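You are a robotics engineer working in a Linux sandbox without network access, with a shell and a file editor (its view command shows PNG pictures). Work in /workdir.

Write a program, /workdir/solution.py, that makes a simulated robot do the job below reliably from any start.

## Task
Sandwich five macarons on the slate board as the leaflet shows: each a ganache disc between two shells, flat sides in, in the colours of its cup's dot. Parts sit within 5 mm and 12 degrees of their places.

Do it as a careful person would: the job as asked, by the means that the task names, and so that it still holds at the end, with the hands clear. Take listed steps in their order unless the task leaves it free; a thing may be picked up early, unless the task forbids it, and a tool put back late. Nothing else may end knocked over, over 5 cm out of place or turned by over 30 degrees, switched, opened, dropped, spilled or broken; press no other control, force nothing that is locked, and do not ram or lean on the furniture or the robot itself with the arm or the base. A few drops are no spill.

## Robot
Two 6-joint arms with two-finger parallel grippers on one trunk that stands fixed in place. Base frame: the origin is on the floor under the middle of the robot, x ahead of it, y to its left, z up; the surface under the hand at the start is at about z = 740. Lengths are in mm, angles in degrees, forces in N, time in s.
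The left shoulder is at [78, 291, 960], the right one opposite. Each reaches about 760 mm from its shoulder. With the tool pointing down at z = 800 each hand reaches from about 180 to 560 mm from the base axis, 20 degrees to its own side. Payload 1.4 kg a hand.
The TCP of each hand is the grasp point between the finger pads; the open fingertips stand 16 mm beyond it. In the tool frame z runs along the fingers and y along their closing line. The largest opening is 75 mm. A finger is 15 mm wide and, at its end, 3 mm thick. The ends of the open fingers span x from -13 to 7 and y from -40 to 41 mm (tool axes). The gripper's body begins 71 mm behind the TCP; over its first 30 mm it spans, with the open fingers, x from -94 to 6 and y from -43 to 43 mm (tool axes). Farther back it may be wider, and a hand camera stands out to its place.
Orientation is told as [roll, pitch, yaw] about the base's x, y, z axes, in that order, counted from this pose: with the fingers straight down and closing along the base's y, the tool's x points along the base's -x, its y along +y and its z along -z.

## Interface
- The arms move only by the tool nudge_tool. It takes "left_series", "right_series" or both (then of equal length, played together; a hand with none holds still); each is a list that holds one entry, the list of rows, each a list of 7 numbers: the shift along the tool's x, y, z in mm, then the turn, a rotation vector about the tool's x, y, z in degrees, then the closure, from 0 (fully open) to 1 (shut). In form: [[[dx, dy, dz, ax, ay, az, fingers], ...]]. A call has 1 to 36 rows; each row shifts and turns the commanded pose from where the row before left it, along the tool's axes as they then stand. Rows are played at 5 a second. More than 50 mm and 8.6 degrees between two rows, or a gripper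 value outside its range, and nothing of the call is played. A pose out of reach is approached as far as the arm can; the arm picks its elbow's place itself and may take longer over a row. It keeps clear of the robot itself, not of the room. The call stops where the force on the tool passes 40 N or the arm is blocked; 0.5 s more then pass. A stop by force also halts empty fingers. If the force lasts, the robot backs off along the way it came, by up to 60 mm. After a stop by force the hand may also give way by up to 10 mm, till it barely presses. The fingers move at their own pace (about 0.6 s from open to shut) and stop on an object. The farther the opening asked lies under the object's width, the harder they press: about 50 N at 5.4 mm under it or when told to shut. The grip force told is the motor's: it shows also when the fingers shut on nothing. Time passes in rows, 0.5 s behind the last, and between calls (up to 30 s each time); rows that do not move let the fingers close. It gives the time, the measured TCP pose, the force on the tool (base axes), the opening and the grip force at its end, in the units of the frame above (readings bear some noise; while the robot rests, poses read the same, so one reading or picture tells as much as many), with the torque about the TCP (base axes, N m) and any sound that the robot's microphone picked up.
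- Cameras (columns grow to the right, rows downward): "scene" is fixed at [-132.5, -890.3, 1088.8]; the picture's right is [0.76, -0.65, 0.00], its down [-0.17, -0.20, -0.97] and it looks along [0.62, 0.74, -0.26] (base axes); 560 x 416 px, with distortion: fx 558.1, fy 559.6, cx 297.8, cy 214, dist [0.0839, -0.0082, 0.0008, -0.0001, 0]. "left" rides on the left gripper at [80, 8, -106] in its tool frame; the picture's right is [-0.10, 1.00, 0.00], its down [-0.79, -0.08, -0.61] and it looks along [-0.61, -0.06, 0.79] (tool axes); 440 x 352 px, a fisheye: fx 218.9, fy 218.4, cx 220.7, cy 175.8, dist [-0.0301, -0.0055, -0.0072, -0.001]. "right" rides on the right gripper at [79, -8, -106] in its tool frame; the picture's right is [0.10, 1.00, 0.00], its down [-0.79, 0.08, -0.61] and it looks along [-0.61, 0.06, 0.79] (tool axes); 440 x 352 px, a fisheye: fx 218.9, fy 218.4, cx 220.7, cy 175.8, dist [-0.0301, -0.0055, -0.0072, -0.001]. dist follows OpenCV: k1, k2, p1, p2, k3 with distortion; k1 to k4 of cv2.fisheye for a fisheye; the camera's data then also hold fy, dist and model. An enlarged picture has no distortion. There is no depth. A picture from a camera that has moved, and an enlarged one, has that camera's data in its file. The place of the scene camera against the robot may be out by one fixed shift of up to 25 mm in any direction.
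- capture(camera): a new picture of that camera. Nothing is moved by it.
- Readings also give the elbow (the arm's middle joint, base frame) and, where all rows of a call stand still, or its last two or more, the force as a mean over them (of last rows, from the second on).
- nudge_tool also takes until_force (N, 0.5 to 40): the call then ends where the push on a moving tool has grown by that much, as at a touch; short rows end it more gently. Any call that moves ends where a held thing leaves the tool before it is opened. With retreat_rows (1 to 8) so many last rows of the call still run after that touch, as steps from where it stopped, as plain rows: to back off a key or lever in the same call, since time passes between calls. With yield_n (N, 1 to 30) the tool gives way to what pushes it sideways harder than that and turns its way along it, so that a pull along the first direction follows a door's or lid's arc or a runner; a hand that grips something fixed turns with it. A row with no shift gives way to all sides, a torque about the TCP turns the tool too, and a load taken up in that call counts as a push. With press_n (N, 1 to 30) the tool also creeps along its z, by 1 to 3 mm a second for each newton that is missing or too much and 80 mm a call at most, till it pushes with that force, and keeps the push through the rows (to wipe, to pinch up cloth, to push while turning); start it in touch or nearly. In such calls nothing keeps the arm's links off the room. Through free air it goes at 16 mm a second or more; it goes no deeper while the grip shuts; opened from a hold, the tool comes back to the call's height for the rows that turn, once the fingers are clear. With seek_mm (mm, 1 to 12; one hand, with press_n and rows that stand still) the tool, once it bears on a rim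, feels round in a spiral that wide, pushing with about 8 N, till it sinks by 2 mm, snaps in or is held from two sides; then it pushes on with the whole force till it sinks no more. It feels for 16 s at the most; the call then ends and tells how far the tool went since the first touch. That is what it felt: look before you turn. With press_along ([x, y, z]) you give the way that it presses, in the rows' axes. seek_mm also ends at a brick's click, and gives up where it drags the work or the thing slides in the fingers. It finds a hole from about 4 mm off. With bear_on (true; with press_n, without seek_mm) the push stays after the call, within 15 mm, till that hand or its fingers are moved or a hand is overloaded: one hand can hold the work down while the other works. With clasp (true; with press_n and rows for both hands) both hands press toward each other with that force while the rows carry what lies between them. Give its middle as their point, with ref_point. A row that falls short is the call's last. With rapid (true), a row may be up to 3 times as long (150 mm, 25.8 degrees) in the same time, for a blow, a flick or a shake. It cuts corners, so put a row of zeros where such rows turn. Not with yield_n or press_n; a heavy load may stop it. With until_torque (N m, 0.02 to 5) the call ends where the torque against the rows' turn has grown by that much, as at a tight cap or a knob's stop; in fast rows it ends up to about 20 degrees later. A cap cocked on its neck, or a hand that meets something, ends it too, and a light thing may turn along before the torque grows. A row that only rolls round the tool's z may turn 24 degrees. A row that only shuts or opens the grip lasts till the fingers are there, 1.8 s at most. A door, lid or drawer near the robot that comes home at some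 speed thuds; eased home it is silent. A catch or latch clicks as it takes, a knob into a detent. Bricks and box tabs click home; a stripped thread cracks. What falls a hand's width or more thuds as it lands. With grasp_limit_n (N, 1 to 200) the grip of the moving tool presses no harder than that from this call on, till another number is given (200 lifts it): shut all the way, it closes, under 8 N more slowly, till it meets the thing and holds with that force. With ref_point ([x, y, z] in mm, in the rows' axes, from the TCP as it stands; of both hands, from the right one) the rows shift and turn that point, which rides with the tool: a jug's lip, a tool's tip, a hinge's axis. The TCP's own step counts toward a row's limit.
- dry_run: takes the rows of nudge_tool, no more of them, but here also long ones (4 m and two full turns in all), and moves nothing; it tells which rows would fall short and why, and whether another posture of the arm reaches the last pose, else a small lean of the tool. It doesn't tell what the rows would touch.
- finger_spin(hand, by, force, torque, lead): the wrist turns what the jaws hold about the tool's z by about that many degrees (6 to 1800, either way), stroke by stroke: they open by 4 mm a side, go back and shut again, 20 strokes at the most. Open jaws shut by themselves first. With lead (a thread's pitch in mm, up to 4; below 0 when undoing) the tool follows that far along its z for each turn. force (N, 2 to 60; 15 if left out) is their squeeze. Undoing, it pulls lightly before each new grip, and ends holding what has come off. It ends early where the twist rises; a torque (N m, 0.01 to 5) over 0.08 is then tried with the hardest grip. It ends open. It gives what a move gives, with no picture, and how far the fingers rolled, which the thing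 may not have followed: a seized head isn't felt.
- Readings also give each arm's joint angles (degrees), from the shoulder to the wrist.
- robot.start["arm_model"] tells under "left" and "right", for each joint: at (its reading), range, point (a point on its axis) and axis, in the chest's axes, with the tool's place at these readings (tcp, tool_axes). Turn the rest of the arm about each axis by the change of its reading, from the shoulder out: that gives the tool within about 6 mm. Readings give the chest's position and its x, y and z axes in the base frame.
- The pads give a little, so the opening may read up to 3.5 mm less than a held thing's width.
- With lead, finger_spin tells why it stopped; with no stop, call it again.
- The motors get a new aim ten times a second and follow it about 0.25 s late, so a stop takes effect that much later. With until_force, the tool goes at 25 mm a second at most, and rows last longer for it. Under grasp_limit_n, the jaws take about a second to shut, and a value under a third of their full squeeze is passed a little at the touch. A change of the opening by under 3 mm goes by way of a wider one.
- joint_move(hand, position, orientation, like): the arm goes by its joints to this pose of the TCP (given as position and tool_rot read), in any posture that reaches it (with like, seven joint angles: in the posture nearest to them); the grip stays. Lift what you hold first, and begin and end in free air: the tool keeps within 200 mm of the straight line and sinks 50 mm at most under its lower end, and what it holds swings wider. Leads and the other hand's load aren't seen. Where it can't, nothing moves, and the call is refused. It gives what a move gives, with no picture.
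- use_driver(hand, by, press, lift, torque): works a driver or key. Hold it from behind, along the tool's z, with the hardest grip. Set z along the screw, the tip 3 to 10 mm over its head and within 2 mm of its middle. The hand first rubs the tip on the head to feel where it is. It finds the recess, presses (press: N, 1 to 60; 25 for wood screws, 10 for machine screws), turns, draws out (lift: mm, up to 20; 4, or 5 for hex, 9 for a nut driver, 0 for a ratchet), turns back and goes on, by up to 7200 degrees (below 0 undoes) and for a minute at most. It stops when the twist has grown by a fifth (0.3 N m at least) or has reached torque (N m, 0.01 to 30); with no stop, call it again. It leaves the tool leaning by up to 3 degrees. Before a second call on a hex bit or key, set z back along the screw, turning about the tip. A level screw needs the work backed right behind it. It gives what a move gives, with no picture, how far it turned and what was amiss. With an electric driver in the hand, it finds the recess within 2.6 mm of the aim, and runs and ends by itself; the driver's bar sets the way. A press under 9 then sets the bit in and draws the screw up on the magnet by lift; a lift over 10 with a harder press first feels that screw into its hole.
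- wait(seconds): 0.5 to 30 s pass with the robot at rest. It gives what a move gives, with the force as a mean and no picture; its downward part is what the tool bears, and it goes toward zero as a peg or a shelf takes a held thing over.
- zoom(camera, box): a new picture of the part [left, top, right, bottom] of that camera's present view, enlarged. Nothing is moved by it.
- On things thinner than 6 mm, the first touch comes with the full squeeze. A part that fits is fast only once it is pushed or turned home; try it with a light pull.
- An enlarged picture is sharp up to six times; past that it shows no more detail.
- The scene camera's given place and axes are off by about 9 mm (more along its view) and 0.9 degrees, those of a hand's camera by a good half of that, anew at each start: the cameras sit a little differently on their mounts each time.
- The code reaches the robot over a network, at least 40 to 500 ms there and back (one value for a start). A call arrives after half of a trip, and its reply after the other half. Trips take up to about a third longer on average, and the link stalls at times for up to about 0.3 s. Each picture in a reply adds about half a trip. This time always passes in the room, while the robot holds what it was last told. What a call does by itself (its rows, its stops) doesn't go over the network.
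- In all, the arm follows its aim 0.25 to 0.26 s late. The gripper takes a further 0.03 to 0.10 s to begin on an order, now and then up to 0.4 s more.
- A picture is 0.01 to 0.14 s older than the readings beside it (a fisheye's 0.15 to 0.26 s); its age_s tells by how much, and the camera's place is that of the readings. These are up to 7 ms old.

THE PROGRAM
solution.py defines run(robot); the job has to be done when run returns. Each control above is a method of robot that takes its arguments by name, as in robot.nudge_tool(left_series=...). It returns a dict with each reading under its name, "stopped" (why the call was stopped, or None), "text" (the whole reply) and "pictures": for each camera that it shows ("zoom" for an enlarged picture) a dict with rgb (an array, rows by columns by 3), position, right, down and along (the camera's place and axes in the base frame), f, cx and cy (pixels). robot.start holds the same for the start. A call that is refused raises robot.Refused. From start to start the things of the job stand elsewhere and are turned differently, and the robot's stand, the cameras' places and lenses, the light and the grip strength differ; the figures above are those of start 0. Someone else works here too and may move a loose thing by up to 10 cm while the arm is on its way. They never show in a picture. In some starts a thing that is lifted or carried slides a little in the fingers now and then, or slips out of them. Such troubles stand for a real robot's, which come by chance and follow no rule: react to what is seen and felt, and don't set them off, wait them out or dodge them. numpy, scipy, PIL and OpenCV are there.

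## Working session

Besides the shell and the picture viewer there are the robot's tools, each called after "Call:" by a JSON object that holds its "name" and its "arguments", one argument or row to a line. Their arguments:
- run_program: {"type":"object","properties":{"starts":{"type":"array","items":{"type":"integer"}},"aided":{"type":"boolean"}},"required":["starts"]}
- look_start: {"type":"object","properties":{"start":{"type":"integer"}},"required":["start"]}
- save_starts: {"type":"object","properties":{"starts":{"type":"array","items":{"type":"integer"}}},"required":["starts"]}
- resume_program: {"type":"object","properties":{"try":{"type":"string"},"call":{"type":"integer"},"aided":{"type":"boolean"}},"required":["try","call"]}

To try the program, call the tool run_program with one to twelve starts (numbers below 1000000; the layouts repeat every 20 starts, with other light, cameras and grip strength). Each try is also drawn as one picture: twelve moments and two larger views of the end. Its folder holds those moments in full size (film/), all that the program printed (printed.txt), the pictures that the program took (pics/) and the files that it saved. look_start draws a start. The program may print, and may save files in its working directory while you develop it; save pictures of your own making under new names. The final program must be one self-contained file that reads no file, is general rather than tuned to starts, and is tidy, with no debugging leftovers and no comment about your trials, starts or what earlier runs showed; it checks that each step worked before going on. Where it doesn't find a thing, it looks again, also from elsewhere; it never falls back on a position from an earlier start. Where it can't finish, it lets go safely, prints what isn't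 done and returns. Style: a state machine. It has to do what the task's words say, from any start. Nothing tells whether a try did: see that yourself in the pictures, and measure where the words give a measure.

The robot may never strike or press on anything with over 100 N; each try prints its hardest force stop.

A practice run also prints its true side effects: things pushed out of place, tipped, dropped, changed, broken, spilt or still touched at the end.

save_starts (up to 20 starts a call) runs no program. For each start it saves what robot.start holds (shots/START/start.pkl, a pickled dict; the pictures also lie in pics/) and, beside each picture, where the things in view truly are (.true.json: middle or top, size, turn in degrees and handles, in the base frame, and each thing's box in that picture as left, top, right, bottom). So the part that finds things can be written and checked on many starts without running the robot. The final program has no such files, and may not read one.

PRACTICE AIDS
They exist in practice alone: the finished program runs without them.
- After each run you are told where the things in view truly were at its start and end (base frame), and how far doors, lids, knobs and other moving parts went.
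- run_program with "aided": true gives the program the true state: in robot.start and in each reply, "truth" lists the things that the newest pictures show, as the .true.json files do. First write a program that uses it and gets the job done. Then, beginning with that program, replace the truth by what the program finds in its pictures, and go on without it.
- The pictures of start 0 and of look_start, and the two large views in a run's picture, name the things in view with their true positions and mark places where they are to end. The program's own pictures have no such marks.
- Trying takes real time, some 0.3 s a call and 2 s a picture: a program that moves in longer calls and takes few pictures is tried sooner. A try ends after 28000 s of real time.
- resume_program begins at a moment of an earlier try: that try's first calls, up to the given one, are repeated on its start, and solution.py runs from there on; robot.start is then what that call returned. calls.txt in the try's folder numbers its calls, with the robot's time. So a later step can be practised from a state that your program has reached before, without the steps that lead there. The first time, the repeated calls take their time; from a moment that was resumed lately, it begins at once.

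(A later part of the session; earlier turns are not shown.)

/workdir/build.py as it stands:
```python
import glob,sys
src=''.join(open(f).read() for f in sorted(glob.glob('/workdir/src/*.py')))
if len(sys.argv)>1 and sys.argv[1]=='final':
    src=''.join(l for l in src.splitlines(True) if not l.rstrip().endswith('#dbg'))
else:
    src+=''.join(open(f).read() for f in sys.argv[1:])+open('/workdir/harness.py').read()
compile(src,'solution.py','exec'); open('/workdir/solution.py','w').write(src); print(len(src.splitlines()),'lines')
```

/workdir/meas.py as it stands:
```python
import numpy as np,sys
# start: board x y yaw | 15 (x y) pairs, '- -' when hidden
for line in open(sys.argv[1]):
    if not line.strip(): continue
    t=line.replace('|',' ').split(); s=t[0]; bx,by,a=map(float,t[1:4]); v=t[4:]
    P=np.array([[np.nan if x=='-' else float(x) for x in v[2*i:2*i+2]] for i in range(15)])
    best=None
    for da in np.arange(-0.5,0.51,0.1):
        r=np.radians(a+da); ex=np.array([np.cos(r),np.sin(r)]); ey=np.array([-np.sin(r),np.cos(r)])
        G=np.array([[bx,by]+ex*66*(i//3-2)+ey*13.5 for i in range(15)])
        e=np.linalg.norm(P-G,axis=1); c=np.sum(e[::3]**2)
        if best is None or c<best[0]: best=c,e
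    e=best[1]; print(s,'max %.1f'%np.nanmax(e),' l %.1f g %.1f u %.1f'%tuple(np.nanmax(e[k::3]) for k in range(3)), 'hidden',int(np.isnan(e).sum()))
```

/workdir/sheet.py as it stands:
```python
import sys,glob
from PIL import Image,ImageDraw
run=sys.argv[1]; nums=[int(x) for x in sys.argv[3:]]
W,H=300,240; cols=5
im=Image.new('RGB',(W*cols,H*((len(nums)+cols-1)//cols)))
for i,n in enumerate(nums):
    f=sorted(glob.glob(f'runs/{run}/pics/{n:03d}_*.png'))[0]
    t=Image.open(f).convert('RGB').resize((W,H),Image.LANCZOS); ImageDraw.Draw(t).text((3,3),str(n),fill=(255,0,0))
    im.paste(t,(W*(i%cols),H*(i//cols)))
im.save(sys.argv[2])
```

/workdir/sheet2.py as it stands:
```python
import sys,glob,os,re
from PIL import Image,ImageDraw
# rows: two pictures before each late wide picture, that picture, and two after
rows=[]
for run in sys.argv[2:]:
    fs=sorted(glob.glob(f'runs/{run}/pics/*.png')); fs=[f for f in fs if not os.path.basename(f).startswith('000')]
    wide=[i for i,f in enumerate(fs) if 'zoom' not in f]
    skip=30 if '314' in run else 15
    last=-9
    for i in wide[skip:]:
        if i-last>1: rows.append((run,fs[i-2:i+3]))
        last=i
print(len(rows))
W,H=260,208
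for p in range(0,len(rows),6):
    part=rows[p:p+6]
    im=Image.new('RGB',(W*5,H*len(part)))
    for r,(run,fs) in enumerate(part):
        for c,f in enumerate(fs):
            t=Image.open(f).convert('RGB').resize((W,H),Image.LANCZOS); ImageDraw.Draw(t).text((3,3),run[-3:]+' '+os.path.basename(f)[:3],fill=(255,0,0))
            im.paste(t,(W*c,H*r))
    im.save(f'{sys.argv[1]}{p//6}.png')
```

```bash
cd /workdir && cp old/final_3.py solution.py && r=$(ls -d runs/037*) && n=$(grep -n "plan brown lower" $r/log.txt | head -1 | cut -d: -f1) && sed -n "$n,+95p" $r/log.txt | cut -c1-190
```

```text
  plan brown lower shell left 45.0 [387.1  40.3 749. ] 16.63020333489699
 move r 15 {} t 235.3 F [-1.0, 1.6, 0.4] w 74.8 0.0  
   to [ 265. -443.  965.] -35 0 miss [-0.3  0.7 -1.9]
== APPROACH brown lower shell
 move l 22 {} t 240.4 F [-4.3, 1.6, -0.5] w 53.7 0.1  
   to [657.3  51.4 805. ] -23 45 miss [-1.4 -0.8  0.3]
 pic 141 zoom left
  obs ['brol 1.0', 'brou -0.8'] 2 drift [ 0.2  0.2 -0.1] z [-0.1  0.8]
  side 1.0
 move l 2 {} t 241.9 F [-0.6, -0.3, 1.4] w 53.7 0.0  
   to [655.4  50.9 796.7] -23 45 miss [-1.3  0.3 -0.5]
 pic 143 zoom left
  obs ['brol 1.0', 'brou -0.8'] 2 drift [-0.1  0.3 -0.2] z [-0.2 -0.3]
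== GRASP brown lower shell
 move l 8 {'until_force': 12} t 245.3 F [0.3, -0.9, 1.2] w 53.7 0.0  
   to [655.8  50.9 753.1] -23 45 miss [-0.6 -1.7  0.9]
 move l 2 {'until_force': 12} t 246.4 F [1.7, -0.2, 1.1] w 53.7 0.2  
   to [655.8  50.9 750.1] -23 45 miss [-1.4  0.3 -3.3]
 move l 2 {'grasp_limit_n': 10} t 248.5 F [0.2, 0.2, 1.8] w 39.4 14.0  
 move l 5 {} t 250.3 F [1.8, 0.0, -1.1] w 39.4 14.2  
   to [657.7  49.4 805. ] -22 46 miss [-1.8  1.8 -5.3]
== CARRY brown lower shell
 move l 2 {} t 251.4 F [0.8, -0.5, -0.9] w 39.4 13.6  
   to [655.9  51.3 805. ] -22 45 miss [0.2 0.4 0.4]
 move l 10 {} t 254.1 F [2.5, -1.3, -0.7] w 39.4 14.1  
   to [388.4  39.2 805. ] -38 45 miss [-1.2  1.7  1. ]
== AIM brown lower shell
 pic 150 zoom left
  obs ['yelu -1.0', 'bluu -1.0'] 11 drift [-0.2  0.6 -0.4] z [-0.1 -0.3 -1.4 -0.4 -2.   0.3  2.8  2.7  0.1 -0.4  1.1]
  board 8 of 9 [ 0.1 -0.2  0. ] [0.5 0.5 0.1]
  held [2.8 0.  0.3] miss [-5.8 -0.2  8.7] 0.71 0.83 0
== CLOSE_IN brown lower shell
 move l 2 {} t 255.7 F [-2.4, 1.8, 0.9] w 39.4 13.9  
   to [387.2  40.3 799.3] -38 45 miss [-1.1  0.9 -1.1]
 pic 152 zoom left
  obs ['yelu -1.0'] 7 drift [0.1 0.1 0.2] z [ 0.8  0.1 -0.3  0.4  2.6  3.2  1.5]
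  board 6 of 6 [-0.1  0.8  0.1] [0.9 0.4 0.1]
  held [ 1.7 -0.1  1.5] miss [-1.6 -1.4  2.7] 0.70 0.83 0
== SET_DOWN brown lower shell
 move l 8 {'until_force': 12} t 259.1 F [0.9, 0.2, 1.6] w 39.4 13.8  
   to [387.4  40.8 755.4] -38 45 miss [ 1.1 -1.1  0.7]
 move l 2 {'until_force': 12} t 260.2 F [0.8, 0.4, 0.5] w 39.4 14.4  
   to [387.4  40.8 752.4] -38 45 miss [ 0.7 -0.1 -0.4]
 move l 2 {'until_force': 12} t 261.3 F [0.0, 0.8, 1.6] w 39.4 13.7  
   to [387.4  40.8 750.4] -38 45 miss [-0.  -0.5  0.3]
 move l 2 {'until_force': 12} t 262.4 F [-0.8, 0.1, 2.5] w 39.4 13.6  
   to [387.4  40.8 749.4] -38 45 miss [ 1.  -1.1  1.1]
 pic 157 zoom left
  obs ['yelu -1.0'] 1 drift [-0.1 -0.6  0.4] z [0.1]
  held [ 1.7 -0.6  1.7] miss [-2.4  0.9  3.9] 0.62 0.73 0
  rests [ 2.5 -1.1 -0.6] by grip [ 2.1 -1.5 -0.6] ('TRUE', (array([-86.3, 358.2, -10.7]), 180))
== RELEASE brown lower shell
 move l 2 {'grasp_limit_n': 10} t 264.2 F [-2.4, 1.6, 0.8] w 50.2 0.1  
 move l 5 {} t 266.0 F [0.0, 0.7, -1.2] w 50.2 0.1  
   to [388.3  39.  805. ] -38 45 miss [-1.  -1.3  1.8]
== CHECK brown lower shell
 pic 160 zoom left
  obs ['brol 1.0'] 10 drift [ 0.2  0.3 -0.1] z [-0.2 -1.4 -0.2 -0.6  1.1  2.8  3.1  1.   0.4  1.9]
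  board 8 of 9 [-0.2  0.1  0. ] [0.6 0.7 0.1]
== CHOOSE brown lower shell
  plan brown lower shell right 15.0 None 0.0
 move l 20 {} t 271.4 F [-0.2, -1.0, -0.9] w 75.1 0.1  
   to [203. 505. 965.] 55 0 miss [-1.4 -0.9 -1. ]
== APPROACH brown lower shell
 move r 18 {} t 275.7 F [-1.2, -0.9, 0.5] w 53.2 0.0  
   to [383.6  37.8 805. ] 46 15 miss [ 0.8 -1.5  1.9]
 pic 163 zoom right
  obs ['brol 1.0', 'yelu -1.0', 'puru -1.0', 'bluu -1.0'] 4 drift [ 0.5 -0.1  0.2] z [0.4 1.6 2.  1. ]
  side 1.0
 move r 5 {} t 277.9 F [-0.8, -1.2, 0.9] w 53.2 0.2  
   to [383.   38.5 759. ] 46 15 miss [ 1.1  0.1 -0.7]
 pic 165 zoom right
  obs ['brol 1.0', 'bluu -1.0'] 2 drift [0.5 0.1 0.3] z [1.1 0.1]
== GRASP brown lower shell
 move r 2 {'until_force': 12} t 279.4 F [-1.5, -2.7, 0.5] w 53.2 0.0  
   to [382.3  38.1 753.8] 46 15 miss [0.5 0.1 0.1]
 move r 2 {'until_force': 12} t 280.6 F [-2.0, -1.4, 0.5] w 53.2 0.1  
   to [382.3  38.1 750.8] 46 15 miss [ 0.  -0.2 -1.4]
 move r 2 {'grasp_limit_n': 10} t 282.7 F [-0.2, 0.3, 2.3] w 39.7 12.6  
 move r 5 {} t 284.4 F [0.6, 1.2, -0.9] w 39.7 12.9  
   to [382.9  38.7 805. ] 46 15 miss [-0.5  1.1  0.2]
== CARRY brown lower shell
 move r 16 {} t 288.3 F [-2.0, 0.2, 0.6] w 39.7 12.6  
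   to [ 469.5 -317.2  805. ] -2 15 miss [ 0.1 -1.9  0. ]
== AIM brown lower shell
 pic 171 zoom right
  obs [] 8 drift [ 0.2 -0.2  0.2] z [ 0.4  0.2 -0.5 -0.4 -0.6 -0.2 -0.1 -0. ]
  board 8 of 8 [ 0.  0. -0.] [0.1 0.2 0. ]
  held [-2.6  0.   1.7] miss [-1.1  0.1 -0.5] 0.73 0.98 0
== CLOSE_IN brown lower shell
 move r 4 {} t 290.4 F [0.2, -0.1, 1.6] w 39.7 12.7  
   to [ 469.1 -317.8  769.6] -2 15 miss [-1.4 -0.4  0.3]
 pic 173 zoom right
  obs [] 8 drift [ 0.1 -0.4  0.5] z [-2.2 -0.4  0.1 -0.1 -0.3 -0.4  0.2  0. ]
  board 8 of 8 [ 0.1  0.  -0.1] [0.1 0.1 0.2]
  held [-3.4  0.1  0.8] miss [-0.2 -0.2  0.3] 0.70 0.93 0
```

```bash
cd /workdir && python3 build.py final && cmp solution.py old/final_3.py && echo same && grep -n -i "open(\|pickle\|import os\|truth\|start [0-9]\|trial\|debug" solution.py
```

```text
2090 lines
same
```

Call:
{"name": "run_program", "arguments": {
  "starts": [342,343,344,346,348,349,352,353,354,355,357,358]
}}

```text
start 342: the program ran to its end; ended at 706 s after 421 calls; force stops 0; side effects: none; picture: runs/038_start342/film.png
truly, at the start (base frame, mm): slate board middle [472.0, -213.0, 749.0], turned -85.0 degrees; green shell middle [522.0, 91.0, 749.0], turned 81.0 degrees; chocolate ganache disc middle [480.0, -574.0, 748.0], turned -91.0 degrees; green shell middle [533.0, 158.0, 749.0], turned -99.0 degrees; yellow shell middle [324.0, 122.0, 749.0], turned 81.0 degrees; mango ganache disc middle [414.0, -507.0, 748.0], turned -91.0 degrees; yellow shell middle [334.0, 189.0, 749.0], turned -99.0 degrees; purple shell middle [456.0, 101.0, 749.0], turned 81.0 degrees; vanilla ganache disc middle [413.0, -573.0, 748.0], turned -91.0 degrees; purple shell middle [467.0, 168.0, 749.0], turned -99.0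 degrees; brown shell middle [588.0, 80.0, 749.0], turned 81.0 degrees; caramel ganache disc middle [548.0, -509.0, 748.0], turned -91.0 degrees; brown shell middle [599.0, 147.0, 749.0], turned -99.0 degrees; blue shell middle [390.0, 111.0, 749.0], turned 81.0 degrees; raspberry ganache disc middle [474.0, -489.0, 748.0], turned 115.0 degrees; blue shell middle [400.0, 179.0, 749.0], turned -99.0 degrees
truly, at the end (base frame, mm): slate board middle [472.0, -213.0, 749.0], turned -85.0 degrees; green shell middle [474.0, -80.0, 759.0], turned 63.0 degrees; chocolate ganache disc middle [474.0, -80.0, 768.0], turned -30.0 degrees; green shell middle [475.0, -80.0, 778.0], turned -124.0 degrees; yellow shell middle [480.0, -146.0, 759.0], turned 43.0 degrees; mango ganache disc middle [479.0, -146.0, 768.0], turned -41.0 degrees; yellow shell middle [481.0, -146.0, 778.0], turned -139.0 degrees; purple shell middle [485.0, -211.0, 759.0], turned 48.0 degrees; vanilla ganache disc middle [487.0, -211.0, 768.0], turned -42.0 degrees; purple shell middle [486.0, -212.0, 778.0], turned -160.0 degrees; brown shell middle [491.0, -277.0, 759.0], turned 15.0 degrees; caramel ganache disc middle [491.0, -277.0, 768.0], turned -65.0 degrees; brown shell middle [491.0, -277.0, 778.0], turned -171.0 degrees; blue shell middle [497.0, -343.0, 759.0], turned 25.0 degrees; raspberry ganache disc middle [495.0, -343.0, 768.0], turned 164.0 degrees; blue shell middle [499.0, -344.0, 778.0], turned -177.0 degrees

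start 343: the program ran to its end; ended at 948 s after 515 calls; force stops 0; side effects: none; picture: runs/038_start343/film.png
truly, at the start (base frame, mm): slate board middle [432.0, -184.0, 749.0], turned 83.0 degrees; green shell middle [617.0, 113.0, 749.0], turned 99.0 degrees; chocolate ganache disc middle [448.0, -533.0, 748.0], turned -101.0 degrees; green shell middle [606.0, 181.0, 749.0], turned -81.0 degrees; yellow shell middle [418.0, 83.0, 749.0], turned 99.0 degrees; mango ganache disc middle [394.0, -456.0, 748.0], turned -101.0 degrees; yellow shell middle [408.0, 150.0, 749.0], turned -81.0 degrees; purple shell middle [551.0, 103.0, 749.0], turned 99.0 degrees; vanilla ganache disc middle [382.0, -521.0, 748.0], turned -101.0 degrees; purple shell middle [540.0, 170.0, 749.0], turned -81.0 degrees; brown shell middle [683.0, 123.0, 749.0], turned 99.0 degrees; caramel ganache disc middle [526.0, -480.0, 748.0], turned -101.0 degrees; brown shell middle [673.0, 191.0, 749.0], turned -81.0 degrees; blue shell middle [484.0, 93.0, 749.0], turned 99.0 degrees; raspberry ganache disc middle [467.0, -479.0, 748.0], turned 78.0 degrees; blue shell middle [459.0, 170.0, 749.0], turned 96.0 degrees
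truly, at the end (base frame, mm): slate board middle [432.0, -184.0, 749.0], turned 83.0 degrees; green shell middle [404.0, -314.0, 759.0], turned 38.0 degrees; chocolate ganache disc middle [404.0, -314.0, 768.0], turned -72.0 degrees; green shell middle [404.0, -314.0, 778.0], turned -147.0 degrees; yellow shell middle [412.0, -248.0, 759.0], turned 60.0 degrees; mango ganache disc middle [412.0, -249.0, 768.0], turned -69.0 degrees; yellow shell middle [411.0, -248.0, 778.0], turned -126.0 degrees; purple shell middle [419.0, -182.0, 759.0], turned 62.0 degrees; vanilla ganache disc middle [420.0, -182.0, 768.0], turned -49.0 degrees; purple shell middle [419.0, -182.0, 778.0], turned -123.0 degrees; brown shell middle [427.0, -117.0, 759.0], turned 64.0 degrees; caramel ganache disc middle [426.0, -115.0, 768.0], turned -54.0 degrees; brown shell middle [425.0, -116.0, 778.0], turned -92.0 degrees; blue shell middle [434.0, -51.0, 759.0], turned 81.0 degrees; raspberry ganache disc middle [436.0, -50.0, 768.0], turned 134.0 degrees; blue shell middle [434.0, -53.0, 778.0], turned 86.0 degrees

start 344: the program ran to its end; ended at 686 s after 416 calls; force stops 0; side effects: none; picture: runs/038_start344/film.png
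truly, at the start (base frame, mm): slate board middle [378.0, -137.0, 749.0], turned -83.0 degrees; green shell middle [494.0, 131.0, 749.0], turned 90.0 degrees; chocolate ganache disc middle [405.0, -545.0, 748.0], turned -82.0 degrees; green shell middle [492.0, 216.0, 749.0], turned 25.0 degrees; yellow shell middle [293.0, 132.0, 749.0], turned 90.0 degrees; mango ganache disc middle [329.0, -489.0, 748.0], turned -82.0 degrees; yellow shell middle [293.0, 200.0, 749.0], turned -90.0 degrees; purple shell middle [427.0, 132.0, 749.0], turned 90.0 degrees; vanilla ganache disc middle [338.0, -554.0, 748.0], turned -82.0 degrees; purple shell middle [427.0, 200.0, 749.0], turned -90.0 degrees; brown shell middle [561.0, 131.0, 749.0], turned 90.0 degrees; caramel ganache disc middle [462.0, -470.0, 748.0], turned -82.0 degrees; brown shell middle [561.0, 199.0, 749.0], turned -90.0 degrees; blue shell middle [360.0, 132.0, 749.0], turned 90.0 degrees; raspberry ganache disc middle [395.0, -480.0, 748.0], turned -82.0 degrees; blue shell middle [360.0, 200.0, 749.0], turned -90.0 degrees
truly, at the end (base frame, mm): slate board middle [379.0, -137.0, 749.0], turned -83.0 degrees; green shell middle [374.0, -4.0, 759.0], turned 97.0 degrees; chocolate ganache disc middle [376.0, -5.0, 768.0], turned -3.0 degrees; green shell middle [373.0, -5.0, 778.0], turned 36.0 degrees; yellow shell middle [383.0, -70.0, 759.0], turned 65.0 degrees; mango ganache disc middle [384.0, -71.0, 768.0], turned -8.0 degrees; yellow shell middle [382.0, -70.0, 778.0], turned -100.0 degrees; purple shell middle [392.0, -135.0, 759.0], turned 61.0 degrees; vanilla ganache disc middle [394.0, -136.0, 768.0], turned -12.0 degrees; purple shell middle [390.0, -136.0, 778.0], turned -127.0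 degrees; brown shell middle [400.0, -201.0, 759.0], turned 2.0 degrees; caramel ganache disc middle [402.0, -199.0, 768.0], turned -71.0 degrees; brown shell middle [400.0, -203.0, 778.0], turned 168.0 degrees; blue shell middle [409.0, -267.0, 759.0], turned 40.0 degrees; raspberry ganache disc middle [409.0, -267.0, 768.0], turned -49.0 degrees; blue shell middle [407.0, -268.0, 778.0], turned -144.0 degrees

start 346: the program ran to its end; ended at 781 s after 449 calls; force stops 0; side effects: none; picture: runs/038_start346/film.png
truly, at the start (base frame, mm): slate board middle [322.0, -170.0, 749.0], turned 106.0 degrees; green shell middle [547.0, 88.0, 749.0], turned 94.0 degrees; chocolate ganache disc middle [421.0, -598.0, 748.0], turned -91.0 degrees; green shell middle [543.0, 156.0, 749.0], turned -86.0 degrees; yellow shell middle [347.0, 75.0, 749.0], turned 94.0 degrees; mango ganache disc middle [356.0, -530.0, 748.0], turned -91.0 degrees; yellow shell middle [342.0, 143.0, 749.0], turned -86.0 degrees; purple shell middle [481.0, 84.0, 749.0], turned 94.0 degrees; vanilla ganache disc middle [354.0, -596.0, 748.0], turned -91.0 degrees; purple shell middle [476.0, 152.0, 749.0], turned -86.0 degrees; brown shell middle [614.0, 93.0, 749.0], turned 94.0 degrees; caramel ganache disc middle [486.0, -523.0, 748.0], turned 11.0 degrees; brown shell middle [610.0, 161.0, 749.0], turned -86.0 degrees; blue shell middle [414.0, 79.0, 749.0], turned 94.0 degrees; raspberry ganache disc middle [429.0, -523.0, 748.0], turned 90.0 degrees; blue shell middle [409.0, 147.0, 749.0], turned -86.0 degrees
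truly, at the end (base frame, mm): slate board middle [322.0, -170.0, 749.0], turned 106.0 degrees; green shell middle [347.0, -300.0, 759.0], turned 49.0 degrees; chocolate ganache disc middle [348.0, -300.0, 768.0], turned -51.0 degrees; green shell middle [345.0, -300.0, 778.0], turned -156.0 degrees; yellow shell middle [328.0, -237.0, 759.0], turned 70.0 degrees; mango ganache disc middle [329.0, -235.0, 768.0], turned -38.0 degrees; yellow shell middle [329.0, -237.0, 778.0], turned -129.0 degrees; purple shell middle [310.0, -173.0, 759.0], turned 71.0 degrees; vanilla ganache disc middle [311.0, -173.0, 768.0], turned -1.0 degrees; purple shell middle [311.0, -172.0, 778.0], turned -131.0 degrees; brown shell middle [292.0, -110.0, 759.0], turned 38.0 degrees; caramel ganache disc middle [291.0, -109.0, 768.0], turned 126.0 degrees; brown shell middle [290.0, -111.0, 778.0], turned -147.0 degrees; blue shell middle [273.0, -46.0, 759.0], turned 50.0 degrees; raspberry ganache disc middle [273.0, -46.0, 768.0], turned -170.0 degrees; blue shell middle [272.0, -48.0, 778.0], turned -138.0 degrees

start 348: the program ran to its end; ended at 585 s after 405 calls; force stops 0; side effects: none; picture: runs/038_start348/film.png
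truly, at the start (base frame, mm): slate board middle [312.0, -147.0, 749.0], turned -71.0 degrees; green shell middle [467.0, 145.0, 749.0], turned 83.0 degrees; chocolate ganache disc middle [297.0, -542.0, 748.0], turned -90.0 degrees; green shell middle [476.0, 212.0, 749.0], turned -97.0 degrees; yellow shell middle [268.0, 170.0, 749.0], turned 83.0 degrees; mango ganache disc middle [228.0, -490.0, 748.0], turned -94.0 degrees; yellow shell middle [276.0, 237.0, 749.0], turned -97.0 degrees; purple shell middle [401.0, 153.0, 749.0], turned 83.0 degrees; vanilla ganache disc middle [230.0, -542.0, 748.0], turned -90.0 degrees; purple shell middle [409.0, 220.0, 749.0], turned -97.0 degrees; brown shell middle [534.0, 136.0, 749.0], turned 83.0 degrees; caramel ganache disc middle [364.0, -476.0, 748.0], turned -90.0 degrees; brown shell middle [542.0, 204.0, 749.0], turned -97.0 degrees; blue shell middle [334.0, 161.0, 749.0], turned 83.0 degrees; raspberry ganache disc middle [297.0, -476.0, 748.0], turned -90.0 degrees; blue shell middle [343.0, 229.0, 749.0], turned -97.0 degrees
truly, at the end (base frame, mm): slate board middle [312.0, -147.0, 749.0], turned -71.0 degrees; green shell middle [282.0, -18.0, 759.0], turned 22.0 degrees; chocolate ganache disc middle [283.0, -17.0, 768.0], turned 5.0 degrees; green shell middle [283.0, -17.0, 778.0], turned -141.0 degrees; yellow shell middle [303.0, -81.0, 759.0], turned 58.0 degrees; mango ganache disc middle [304.0, -81.0, 768.0], turned 9.0 degrees; yellow shell middle [303.0, -80.0, 778.0], turned -107.0 degrees; purple shell middle [325.0, -143.0, 759.0], turned 47.0 degrees; vanilla ganache disc middle [326.0, -142.0, 768.0], turned 24.0 degrees; purple shell middle [324.0, -143.0, 778.0], turned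 -142.0 degrees; brown shell middle [345.0, -206.0, 759.0], turned 26.0 degrees; caramel ganache disc middle [345.0, -205.0, 768.0], turned -42.0 degrees; brown shell middle [346.0, -208.0, 778.0], turned -162.0 degrees; blue shell middle [366.0, -268.0, 759.0], turned 31.0 degrees; raspberry ganache disc middle [366.0, -269.0, 768.0], turned -47.0 degrees; blue shell middle [366.0, -268.0, 778.0], turned -162.0 degrees

start 349: the program ran to its end; ended at 968 s after 541 calls; force stops 0; side effects: none; picture: runs/038_start349/film.png
truly, at the start (base frame, mm): slate board middle [433.0, -241.0, 749.0], turned -106.0 degrees; green shell middle [583.0, 113.0, 749.0], turned 86.0 degrees; chocolate ganache disc middle [544.0, -563.0, 748.0], turned -88.0 degrees; green shell middle [588.0, 181.0, 749.0], turned -94.0 degrees; yellow shell middle [383.0, 128.0, 749.0], turned 86.0 degrees; mango ganache disc middle [474.0, -499.0, 748.0], turned -88.0 degrees; yellow shell middle [388.0, 196.0, 749.0], turned -94.0 degrees; purple shell middle [516.0, 118.0, 749.0], turned 86.0 degrees; vanilla ganache disc middle [477.0, -565.0, 748.0], turned -88.0 degrees; purple shell middle [521.0, 186.0, 749.0], turned -94.0 degrees; brown shell middle [650.0, 108.0, 749.0], turned 86.0 degrees; caramel ganache disc middle [608.0, -495.0, 748.0], turned -88.0 degrees; brown shell middle [655.0, 176.0, 749.0], turned -94.0 degrees; blue shell middle [449.0, 123.0, 749.0], turned 86.0 degrees; raspberry ganache disc middle [541.0, -497.0, 748.0], turned -88.0 degrees; blue shell middle [454.0, 191.0, 749.0], turned -94.0 degrees
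truly, at the end (base frame, mm): slate board middle [433.0, -241.0, 749.0], turned -106.0 degrees; green shell middle [481.0, -117.0, 759.0], turned 78.0 degrees; chocolate ganache disc middle [483.0, -115.0, 768.0], turned -36.0 degrees; green shell middle [482.0, -118.0, 778.0], turned -139.0 degrees; yellow shell middle [464.0, -181.0, 759.0], turned 50.0 degrees; mango ganache disc middle [464.0, -182.0, 768.0], turned -46.0 degrees; yellow shell middle [465.0, -180.0, 778.0], turned -130.0 degrees; purple shell middle [446.0, -244.0, 759.0], turned 35.0 degrees; vanilla ganache disc middle [449.0, -243.0, 768.0], turned -48.0 degrees; purple shell middle [447.0, -243.0, 778.0], turned -152.0 degrees; brown shell middle [428.0, -308.0, 759.0], turned 38.0 degrees; caramel ganache disc middle [428.0, -308.0, 768.0], turned -103.0 degrees; brown shell middle [428.0, -309.0, 778.0], turned -164.0 degrees; blue shell middle [410.0, -371.0, 759.0], turned 27.0 degrees; raspberry ganache disc middle [411.0, -371.0, 768.0], turned -77.0 degrees; blue shell middle [410.0, -373.0, 778.0], turned -171.0 degrees

start 352: the program ran to its end; ended at 644 s after 439 calls; force stops 0; side effects: none; picture: runs/038_start352/film.png
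truly, at the start (base frame, mm): slate board middle [367.0, -222.0, 749.0], turned -87.0 degrees; green shell middle [434.0, 97.0, 749.0], turned 91.0 degrees; chocolate ganache disc middle [428.0, -575.0, 748.0], turned -104.0 degrees; green shell middle [433.0, 164.0, 749.0], turned -89.0 degrees; yellow shell middle [234.0, 92.0, 749.0], turned 91.0 degrees; mango ganache disc middle [363.0, -485.0, 748.0], turned -136.0 degrees; yellow shell middle [232.0, 160.0, 749.0], turned -89.0 degrees; purple shell middle [367.0, 95.0, 749.0], turned 91.0 degrees; vanilla ganache disc middle [363.0, -558.0, 748.0], turned -104.0 degrees; purple shell middle [366.0, 163.0, 749.0], turned -89.0 degrees; brown shell middle [501.0, 98.0, 749.0], turned 91.0 degrees; caramel ganache disc middle [512.0, -518.0, 748.0], turned -58.0 degrees; brown shell middle [500.0, 166.0, 749.0], turned -89.0 degrees; blue shell middle [301.0, 93.0, 749.0], turned 91.0 degrees; raspberry ganache disc middle [444.0, -511.0, 748.0], turned -104.0 degrees; blue shell middle [299.0, 161.0, 749.0], turned -89.0 degrees
truly, at the end (base frame, mm): slate board middle [367.0, -222.0, 749.0], turned -87.0 degrees; green shell middle [373.0, -89.0, 759.0], turned 68.0 degrees; chocolate ganache disc middle [373.0, -89.0, 768.0], turned -32.0 degrees; green shell middle [374.0, -90.0, 778.0], turned -120.0 degrees; yellow shell middle [377.0, -155.0, 759.0], turned 109.0 degrees; mango ganache disc middle [377.0, -155.0, 768.0], turned -78.0 degrees; yellow shell middle [379.0, -155.0, 778.0], turned -95.0 degrees; purple shell middle [381.0, -221.0, 759.0], turned 53.0 degrees; purple shell middle [380.0, -221.0, 778.0], turned -132.0 degrees; brown shell middle [384.0, -287.0, 759.0], turned -1.0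 degrees; caramel ganache disc middle [385.0, -286.0, 768.0], turned -31.0 degrees; brown shell middle [384.0, -286.0, 778.0], turned -158.0 degrees; blue shell middle [388.0, -352.0, 759.0], turned 21.0 degrees; raspberry ganache disc middle [388.0, -353.0, 768.0], turned -85.0 degrees; blue shell middle [388.0, -352.0, 778.0], turned -151.0 degrees; folded t-shirt middle [98.0, 535.0, 771.0], turned -89.0 degrees

start 353: the program ran to its end; ended at 813 s after 475 calls; force stops 0; side effects: none; picture: runs/038_start353/film.png
truly, at the start (base frame, mm): slate board middle [339.0, -118.0, 749.0], turned -87.0 degrees; green shell middle [418.0, 216.0, 749.0], turned 86.0 degrees; chocolate ganache disc middle [424.0, -485.0, 748.0], turned -93.0 degrees; green shell middle [422.0, 301.0, 749.0], turned 63.0 degrees; yellow shell middle [218.0, 229.0, 749.0], turned 86.0 degrees; mango ganache disc middle [361.0, -415.0, 748.0], turned -93.0 degrees; yellow shell middle [222.0, 297.0, 749.0], turned -94.0 degrees; purple shell middle [351.0, 221.0, 749.0], turned 86.0 degrees; vanilla ganache disc middle [357.0, -481.0, 748.0], turned -93.0 degrees; purple shell middle [356.0, 288.0, 749.0], turned -94.0 degrees; brown shell middle [485.0, 212.0, 749.0], turned 86.0 degrees; caramel ganache disc middle [494.0, -422.0, 748.0], turned -93.0 degrees; brown shell middle [490.0, 280.0, 749.0], turned -94.0 degrees; blue shell middle [285.0, 225.0, 749.0], turned 86.0 degrees; raspberry ganache disc middle [428.0, -419.0, 748.0], turned -93.0 degrees; blue shell middle [289.0, 293.0, 749.0], turned -94.0 degrees
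truly, at the end (base frame, mm): slate board middle [339.0, -118.0, 749.0], turned -87.0 degrees; green shell middle [345.0, 14.0, 759.0], turned 55.0 degrees; chocolate ganache disc middle [347.0, 16.0, 768.0], turned -18.0 degrees; green shell middle [345.0, 15.0, 778.0], turned -28.0 degrees; yellow shell middle [349.0, -51.0, 759.0], turned 61.0 degrees; mango ganache disc middle [350.0, -51.0, 768.0], turned -31.0 degrees; yellow shell middle [349.0, -51.0, 778.0], turned -112.0 degrees; purple shell middle [352.0, -117.0, 759.0], turned 47.0 degrees; vanilla ganache disc middle [354.0, -117.0, 768.0], turned -29.0 degrees; purple shell middle [351.0, -116.0, 778.0], turned -147.0 degrees; brown shell middle [355.0, -184.0, 759.0], turned 24.0 degrees; caramel ganache disc middle [357.0, -188.0, 768.0], turned -56.0 degrees; brown shell middle [354.0, -182.0, 778.0], turned -150.0 degrees; blue shell middle [359.0, -249.0, 759.0], turned 16.0 degrees; raspberry ganache disc middle [360.0, -250.0, 768.0], turned -66.0 degrees; blue shell middle [359.0, -251.0, 778.0], turned 158.0 degrees

start 354: the program ran to its end; ended at 778 s after 484 calls; force stops 0; side effects: none; picture: runs/038_start354/film.png
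truly, at the start (base frame, mm): slate board middle [451.0, -194.0, 749.0], turned -79.0 degrees; green shell middle [615.0, 77.0, 749.0], turned 91.0 degrees; chocolate ganache disc middle [433.0, -571.0, 748.0], turned 142.0 degrees; green shell middle [614.0, 145.0, 749.0], turned -89.0 degrees; yellow shell middle [415.0, 73.0, 749.0], turned 91.0 degrees; mango ganache disc middle [361.0, -491.0, 748.0], turned -87.0 degrees; yellow shell middle [413.0, 141.0, 749.0], turned -89.0 degrees; purple shell middle [548.0, 75.0, 749.0], turned 91.0 degrees; vanilla ganache disc middle [364.0, -557.0, 748.0], turned -87.0 degrees; purple shell middle [547.0, 143.0, 749.0], turned -89.0 degrees; brown shell middle [682.0, 78.0, 749.0], turned 91.0 degrees; caramel ganache disc middle [495.0, -485.0, 748.0], turned -87.0 degrees; brown shell middle [681.0, 146.0, 749.0], turned -89.0 degrees; blue shell middle [482.0, 74.0, 749.0], turned 91.0 degrees; raspberry ganache disc middle [428.0, -488.0, 748.0], turned -87.0 degrees; blue shell middle [480.0, 142.0, 749.0], turned -89.0 degrees
truly, at the end (base frame, mm): slate board middle [451.0, -194.0, 749.0], turned -79.0 degrees; green shell middle [438.0, -62.0, 759.0], turned 79.0 degrees; chocolate ganache disc middle [439.0, -62.0, 768.0], turned -132.0 degrees; green shell middle [439.0, -62.0, 778.0], turned -124.0 degrees; yellow shell middle [451.0, -127.0, 759.0], turned 68.0 degrees; mango ganache disc middle [451.0, -128.0, 768.0], turned -28.0 degrees; yellow shell middle [451.0, -127.0, 778.0], turned -117.0 degrees; purple shell middle [464.0, -192.0, 759.0], turned 63.0 degrees; vanilla ganache disc middle [466.0, -191.0, 768.0], turned -28.0 degrees; purple shell middle [465.0, -192.0, 778.0], turned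 -139.0 degrees; brown shell middle [477.0, -256.0, 759.0], turned 34.0 degrees; caramel ganache disc middle [477.0, -256.0, 768.0], turned -57.0 degrees; brown shell middle [477.0, -256.0, 778.0], turned -151.0 degrees; blue shell middle [490.0, -321.0, 759.0], turned 43.0 degrees; raspberry ganache disc middle [490.0, -322.0, 768.0], turned -62.0 degrees; blue shell middle [490.0, -323.0, 778.0], turned -153.0 degrees

start 355: the program ran to its end; ended at 830 s after 481 calls; force stops 0; side effects: none; picture: runs/038_start355/film.png
truly, at the start (base frame, mm): slate board middle [474.0, -255.0, 749.0], turned -91.0 degrees; green shell middle [602.0, 44.0, 749.0], turned 92.0 degrees; chocolate ganache disc middle [512.0, -638.0, 748.0], turned -92.0 degrees; green shell middle [600.0, 112.0, 749.0], turned -88.0 degrees; yellow shell middle [402.0, 37.0, 749.0], turned 92.0 degrees; mango ganache disc middle [453.0, -554.0, 748.0], turned 163.0 degrees; yellow shell middle [399.0, 105.0, 749.0], turned -88.0 degrees; purple shell middle [536.0, 42.0, 749.0], turned 92.0 degrees; vanilla ganache disc middle [445.0, -636.0, 748.0], turned -92.0 degrees; purple shell middle [533.0, 110.0, 749.0], turned -88.0 degrees; brown shell middle [669.0, 47.0, 749.0], turned 92.0 degrees; caramel ganache disc middle [581.0, -575.0, 748.0], turned -92.0 degrees; brown shell middle [667.0, 115.0, 749.0], turned -88.0 degrees; blue shell middle [469.0, 39.0, 749.0], turned 92.0 degrees; raspberry ganache disc middle [515.0, -572.0, 748.0], turned -92.0 degrees; blue shell middle [466.0, 107.0, 749.0], turned -88.0 degrees
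truly, at the end (base frame, mm): slate board middle [475.0, -255.0, 749.0], turned -91.0 degrees; green shell middle [490.0, -123.0, 759.0], turned 59.0 degrees; chocolate ganache disc middle [491.0, -122.0, 768.0], turned -31.0 degrees; green shell middle [490.0, -123.0, 778.0], turned -133.0 degrees; yellow shell middle [489.0, -189.0, 759.0], turned 60.0 degrees; mango ganache disc middle [489.0, -189.0, 768.0], turned -133.0 degrees; yellow shell middle [488.0, -190.0, 778.0], turned -123.0 degrees; purple shell middle [488.0, -255.0, 759.0], turned 61.0 degrees; vanilla ganache disc middle [490.0, -254.0, 768.0], turned -45.0 degrees; purple shell middle [488.0, -255.0, 778.0], turned -141.0 degrees; brown shell middle [487.0, -321.0, 759.0], turned 72.0 degrees; caramel ganache disc middle [486.0, -321.0, 768.0], turned -66.0 degrees; brown shell middle [488.0, -319.0, 778.0], turned -157.0 degrees; blue shell middle [485.0, -387.0, 759.0], turned 39.0 degrees; raspberry ganache disc middle [485.0, -387.0, 768.0], turned -72.0 degrees; blue shell middle [484.0, -386.0, 778.0], turned -146.0 degrees

start 357: the program ran to its end; ended at 814 s after 454 calls; force stops 0; side effects: none; picture: runs/038_start357/film.png
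truly, at the start (base frame, mm): slate board middle [476.0, -234.0, 749.0], turned -99.0 degrees; green shell middle [578.0, 52.0, 749.0], turned 94.0 degrees; chocolate ganache disc middle [448.0, -558.0, 748.0], turned -97.0 degrees; green shell middle [573.0, 120.0, 749.0], turned -86.0 degrees; yellow shell middle [377.0, 39.0, 749.0], turned 94.0 degrees; mango ganache disc middle [390.0, -484.0, 748.0], turned -97.0 degrees; yellow shell middle [373.0, 107.0, 749.0], turned -86.0 degrees; purple shell middle [511.0, 48.0, 749.0], turned 94.0 degrees; vanilla ganache disc middle [381.0, -550.0, 748.0], turned -97.0 degrees; purple shell middle [506.0, 116.0, 749.0], turned -86.0 degrees; brown shell middle [644.0, 57.0, 749.0], turned 94.0 degrees; caramel ganache disc middle [522.0, -501.0, 748.0], turned -97.0 degrees; brown shell middle [640.0, 139.0, 749.0], turned -91.0 degrees; blue shell middle [444.0, 43.0, 749.0], turned 94.0 degrees; raspberry ganache disc middle [461.0, -482.0, 748.0], turned -1.0 degrees; blue shell middle [439.0, 111.0, 749.0], turned -86.0 degrees
truly, at the end (base frame, mm): slate board middle [477.0, -234.0, 749.0], turned -99.0 degrees; green shell middle [509.0, -105.0, 759.0], turned 55.0 degrees; chocolate ganache disc middle [509.0, -105.0, 768.0], turned -39.0 degrees; green shell middle [508.0, -105.0, 778.0], turned -132.0 degrees; yellow shell middle [500.0, -171.0, 759.0], turned 60.0 degrees; mango ganache disc middle [499.0, -171.0, 768.0], turned -50.0 degrees; yellow shell middle [499.0, -170.0, 778.0], turned -123.0 degrees; purple shell middle [489.0, -236.0, 759.0], turned 64.0 degrees; vanilla ganache disc middle [491.0, -236.0, 768.0], turned -50.0 degrees; purple shell middle [490.0, -237.0, 778.0], turned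 -144.0 degrees; brown shell middle [480.0, -301.0, 759.0], turned 27.0 degrees; caramel ganache disc middle [479.0, -301.0, 768.0], turned -82.0 degrees; brown shell middle [479.0, -302.0, 778.0], turned -135.0 degrees; blue shell middle [469.0, -366.0, 759.0], turned 41.0 degrees; raspberry ganache disc middle [469.0, -367.0, 768.0], turned 29.0 degrees; blue shell middle [469.0, -365.0, 778.0], turned -114.0 degrees

start 358: the program ran to its end; ended at 726 s after 419 calls; force stops 0; side effects: none; picture: runs/038_start358/film.png
truly, at the start (base frame, mm): slate board middle [338.0, -207.0, 749.0], turned -83.0 degrees; green shell middle [502.0, 94.0, 749.0], turned 83.0 degrees; chocolate ganache disc middle [350.0, -571.0, 748.0], turned -99.0 degrees; green shell middle [511.0, 162.0, 749.0], turned -97.0 degrees; yellow shell middle [303.0, 119.0, 749.0], turned 83.0 degrees; mango ganache disc middle [294.0, -495.0, 748.0], turned -99.0 degrees; yellow shell middle [311.0, 187.0, 749.0], turned -97.0 degrees; purple shell middle [436.0, 103.0, 749.0], turned 83.0 degrees; vanilla ganache disc middle [284.0, -560.0, 748.0], turned -99.0 degrees; purple shell middle [444.0, 170.0, 749.0], turned -97.0 degrees; brown shell middle [569.0, 86.0, 749.0], turned 83.0 degrees; caramel ganache disc middle [427.0, -516.0, 748.0], turned -99.0 degrees; brown shell middle [582.0, 169.0, 749.0], turned 15.0 degrees; blue shell middle [369.0, 111.0, 749.0], turned 83.0 degrees; raspberry ganache disc middle [361.0, -505.0, 748.0], turned -99.0 degrees; blue shell middle [378.0, 178.0, 749.0], turned -97.0 degrees
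truly, at the end (base frame, mm): slate board middle [339.0, -207.0, 749.0], turned -83.0 degrees; green shell middle [335.0, -74.0, 759.0], turned 24.0 degrees; chocolate ganache disc middle [335.0, -75.0, 768.0], turned -18.0 degrees; green shell middle [336.0, -76.0, 778.0], turned -132.0 degrees; yellow shell middle [344.0, -140.0, 759.0], turned 52.0 degrees; mango ganache disc middle [343.0, -141.0, 768.0], turned -31.0 degrees; yellow shell middle [344.0, -142.0, 778.0], turned -131.0 degrees; purple shell middle [351.0, -206.0, 759.0], turned 55.0 degrees; vanilla ganache disc middle [354.0, -205.0, 768.0], turned -34.0 degrees; purple shell middle [351.0, -207.0, 778.0], turned -156.0 degrees; brown shell middle [360.0, -271.0, 759.0], turned 73.0 degrees; caramel ganache disc middle [360.0, -271.0, 768.0], turned -64.0 degrees; brown shell middle [359.0, -272.0, 778.0], turned -4.0 degrees; blue shell middle [368.0, -336.0, 759.0], turned 25.0 degrees; raspberry ganache disc middle [365.0, -336.0, 768.0], turned -72.0 degrees; blue shell middle [366.0, -338.0, 778.0], turned -160.0 degrees
```

```bash
cd /workdir && cat > m038.txt <<'E'
342 472 -213 -85 | 474 -80 474 -80 475 -80 480 -146 479 -146 481 -146 485 -211 487 -211 486 -212 491 -277 491 -277 491 -277 497 -343 495 -343 499 -344
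343 432 -184 83 | 404 -314 404 -314 404 -314 412 -248 412 -249 411 -248 419 -182 420 -182 419 -182 427 -117 426 -115 425 -116 434 -51 436 -50 434 -53
344 379 -137 -83 | 374 -4 376 -5 373 -5 383 -70 384 -71 382 -70 392 -135 394 -136 390 -136 400 -201 402 -199 400 -203 409 -267 409 -267 407 -268
346 322 -170 106 | 347 -300 348 -300 345 -300 328 -237 329 -235 329 -237 310 -173 311 -173 311 -172 292 -110 291 -109 290 -111 273 -46 273 -46 272 -48
348 312 -147 -71 | 282 -18 283 -17 283 -17 303 -81 304 -81 303 -80 325 -143 326 -142 324 -143 345 -206 345 -205 346 -208 366 -268 366 -269 366 -268
349 433 -241 -106 | 481 -117 483 -115 482 -118 464 -181 464 -182 465 -180 446 -244 449 -243 447 -243 428 -308 428 -308 428 -309 410 -371 411 -371 410 -373
352 367 -222 -87 | 373 -89 373 -89 374 -90 377 -155 377 -155 379 -155 381 -221 - - 380 -221 384 -287 385 -286 384 -286 388 -352 388 -353 388 -352
353 339 -118 -87 | 345 14 347 16 345 15 349 -51 350 -51 349 -51 352 -117 354 -117 351 -116 355 -184 357 -188 354 -182 359 -249 360 -250 359 -251
354 451 -194 -79 | 438 -62 439 -62 439 -62 451 -127 451 -128 451 -127 464 -192 466 -191 465 -192 477 -256 477 -256 477 -256 490 -321 490 -322 490 -323
355 475 -255 -91 | 490 -123 491 -122 490 -123 489 -189 489 -189 488 -190 488 -255 490 -254 488 -255 487 -321 486 -321 488 -319 485 -387 485 -387 484 -386
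357 477 -234 -99 | 509 -105 509 -105 508 -105 500 -171 499 -171 499 -170 489 -236 491 -236 490 -237 480 -301 479 -301 479 -302 469 -366 469 -367 469 -365
358 339 -207 -83 | 335 -74 335 -75 336 -76 344 -140 343 -141 344 -142 351 -206 354 -205 351 -207 360 -271 360 -271 359 -272 368 -336 365 -336 366 -338
E
python3 meas.py m038.txt; for r in runs/038_*; do echo $r $(wc -c < $r/printed.txt) $(grep -c capture $r/calls.txt); done; python3 sheet2.py v/late $(ls runs | grep '^038'); ls runs/038_start353/pics | grep png | tail -75 | tr '\n' ' '
```

```text
342 max 2.2  l 0.9 g 2.0 u 2.2 hidden 0
343 max 2.8  l 0.9 g 2.8 u 1.7 hidden 0
344 max 3.2  l 1.2 g 1.9 u 3.2 hidden 0
346 max 2.7  l 1.5 g 2.7 u 2.6 hidden 0
348 max 2.7  l 1.2 g 1.4 u 2.7 hidden 0
349 max 3.4  l 0.9 g 3.4 u 1.9 hidden 0
352 max 2.3  l 1.0 g 1.3 u 2.3 hidden 1
353 max 4.9  l 1.1 g 4.9 u 2.2 hidden 0
354 max 2.2  l 0.7 g 1.8 u 2.2 hidden 0
355 max 2.5  l 1.2 g 1.9 u 2.5 hidden 0
357 max 2.4  l 1.5 g 1.5 u 2.4 hidden 0
358 max 3.7  l 1.5 g 3.7 u 3.2 hidden 0
runs/038_start342 0 15
runs/038_start343 0 15
runs/038_start344 0 16
runs/038_start346 0 16
runs/038_start348 0 15
runs/038_start349 0 16
runs/038_start352 0 16
runs/038_start353 0 17
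runs/038_start354 0 15
runs/038_start355 0 16
runs/038_start357 0 16
runs/038_start358 0 15
8
289_zoom.png 293_zoom.png 296_zoom.png 298_zoom.png 300_zoom.png 308_zoom.png 310_zoom.png 314_zoom.png 317_zoom.png 321_zoom.png 323_zoom.png 325_zoom.png 332_zoom.png 335_zoom.png 338_zoom.png 341_zoom.png 343_zoom.png 345_zoom.png 352_zoom.png 354_zoom.png 357_zoom.png 360_zoom.png 362_zoom.png 364_zoom.png 373_zoom.png 375_zoom.png 377_zoom.png 380_zoom.png 383_zoom.png 386_zoom.png 389_zoom.png 391_zoom.png 393_zoom.png 396_left.png 398_zoom.png 400_zoom.png 407_zoom.png 409_zoom.png 412_zoom.png 415_zoom.png 418_zoom.png 421_zoom.png 424_zoom.png 427_zoom.png 431_zoom.png 433_zoom.png 439_zoom.png 441_zoom.png 444_zoom.png 447_zoom.png 450_zoom.png 452_zoom.png 459_zoom.png 461_zoom.png 464_zoom.png 467_zoom.png 470_zoom.png 472_zoom.png 478_zoom.png 480_zoom.png 483_zoom.png 486_zoom.png 488_zoom.png 490_zoom.png 497_zoom.png 499_zoom.png 502_zoom.png 505_zoom.png 508_zoom.png 512_zoom.png 514_zoom.png 516_zoom.png 518_zoom.png 520_zoom.png 522_zoom.png 
```

```bash
cd /workdir && python3 sheet.py 038_start353 v/s353.png 300 308 310 314 317 321 323 325 332 335 338 341 343 345 352 354 357 360 362 364 373 375 377 380 383 386 389 391 393 396 
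```

```text
(no output)
```

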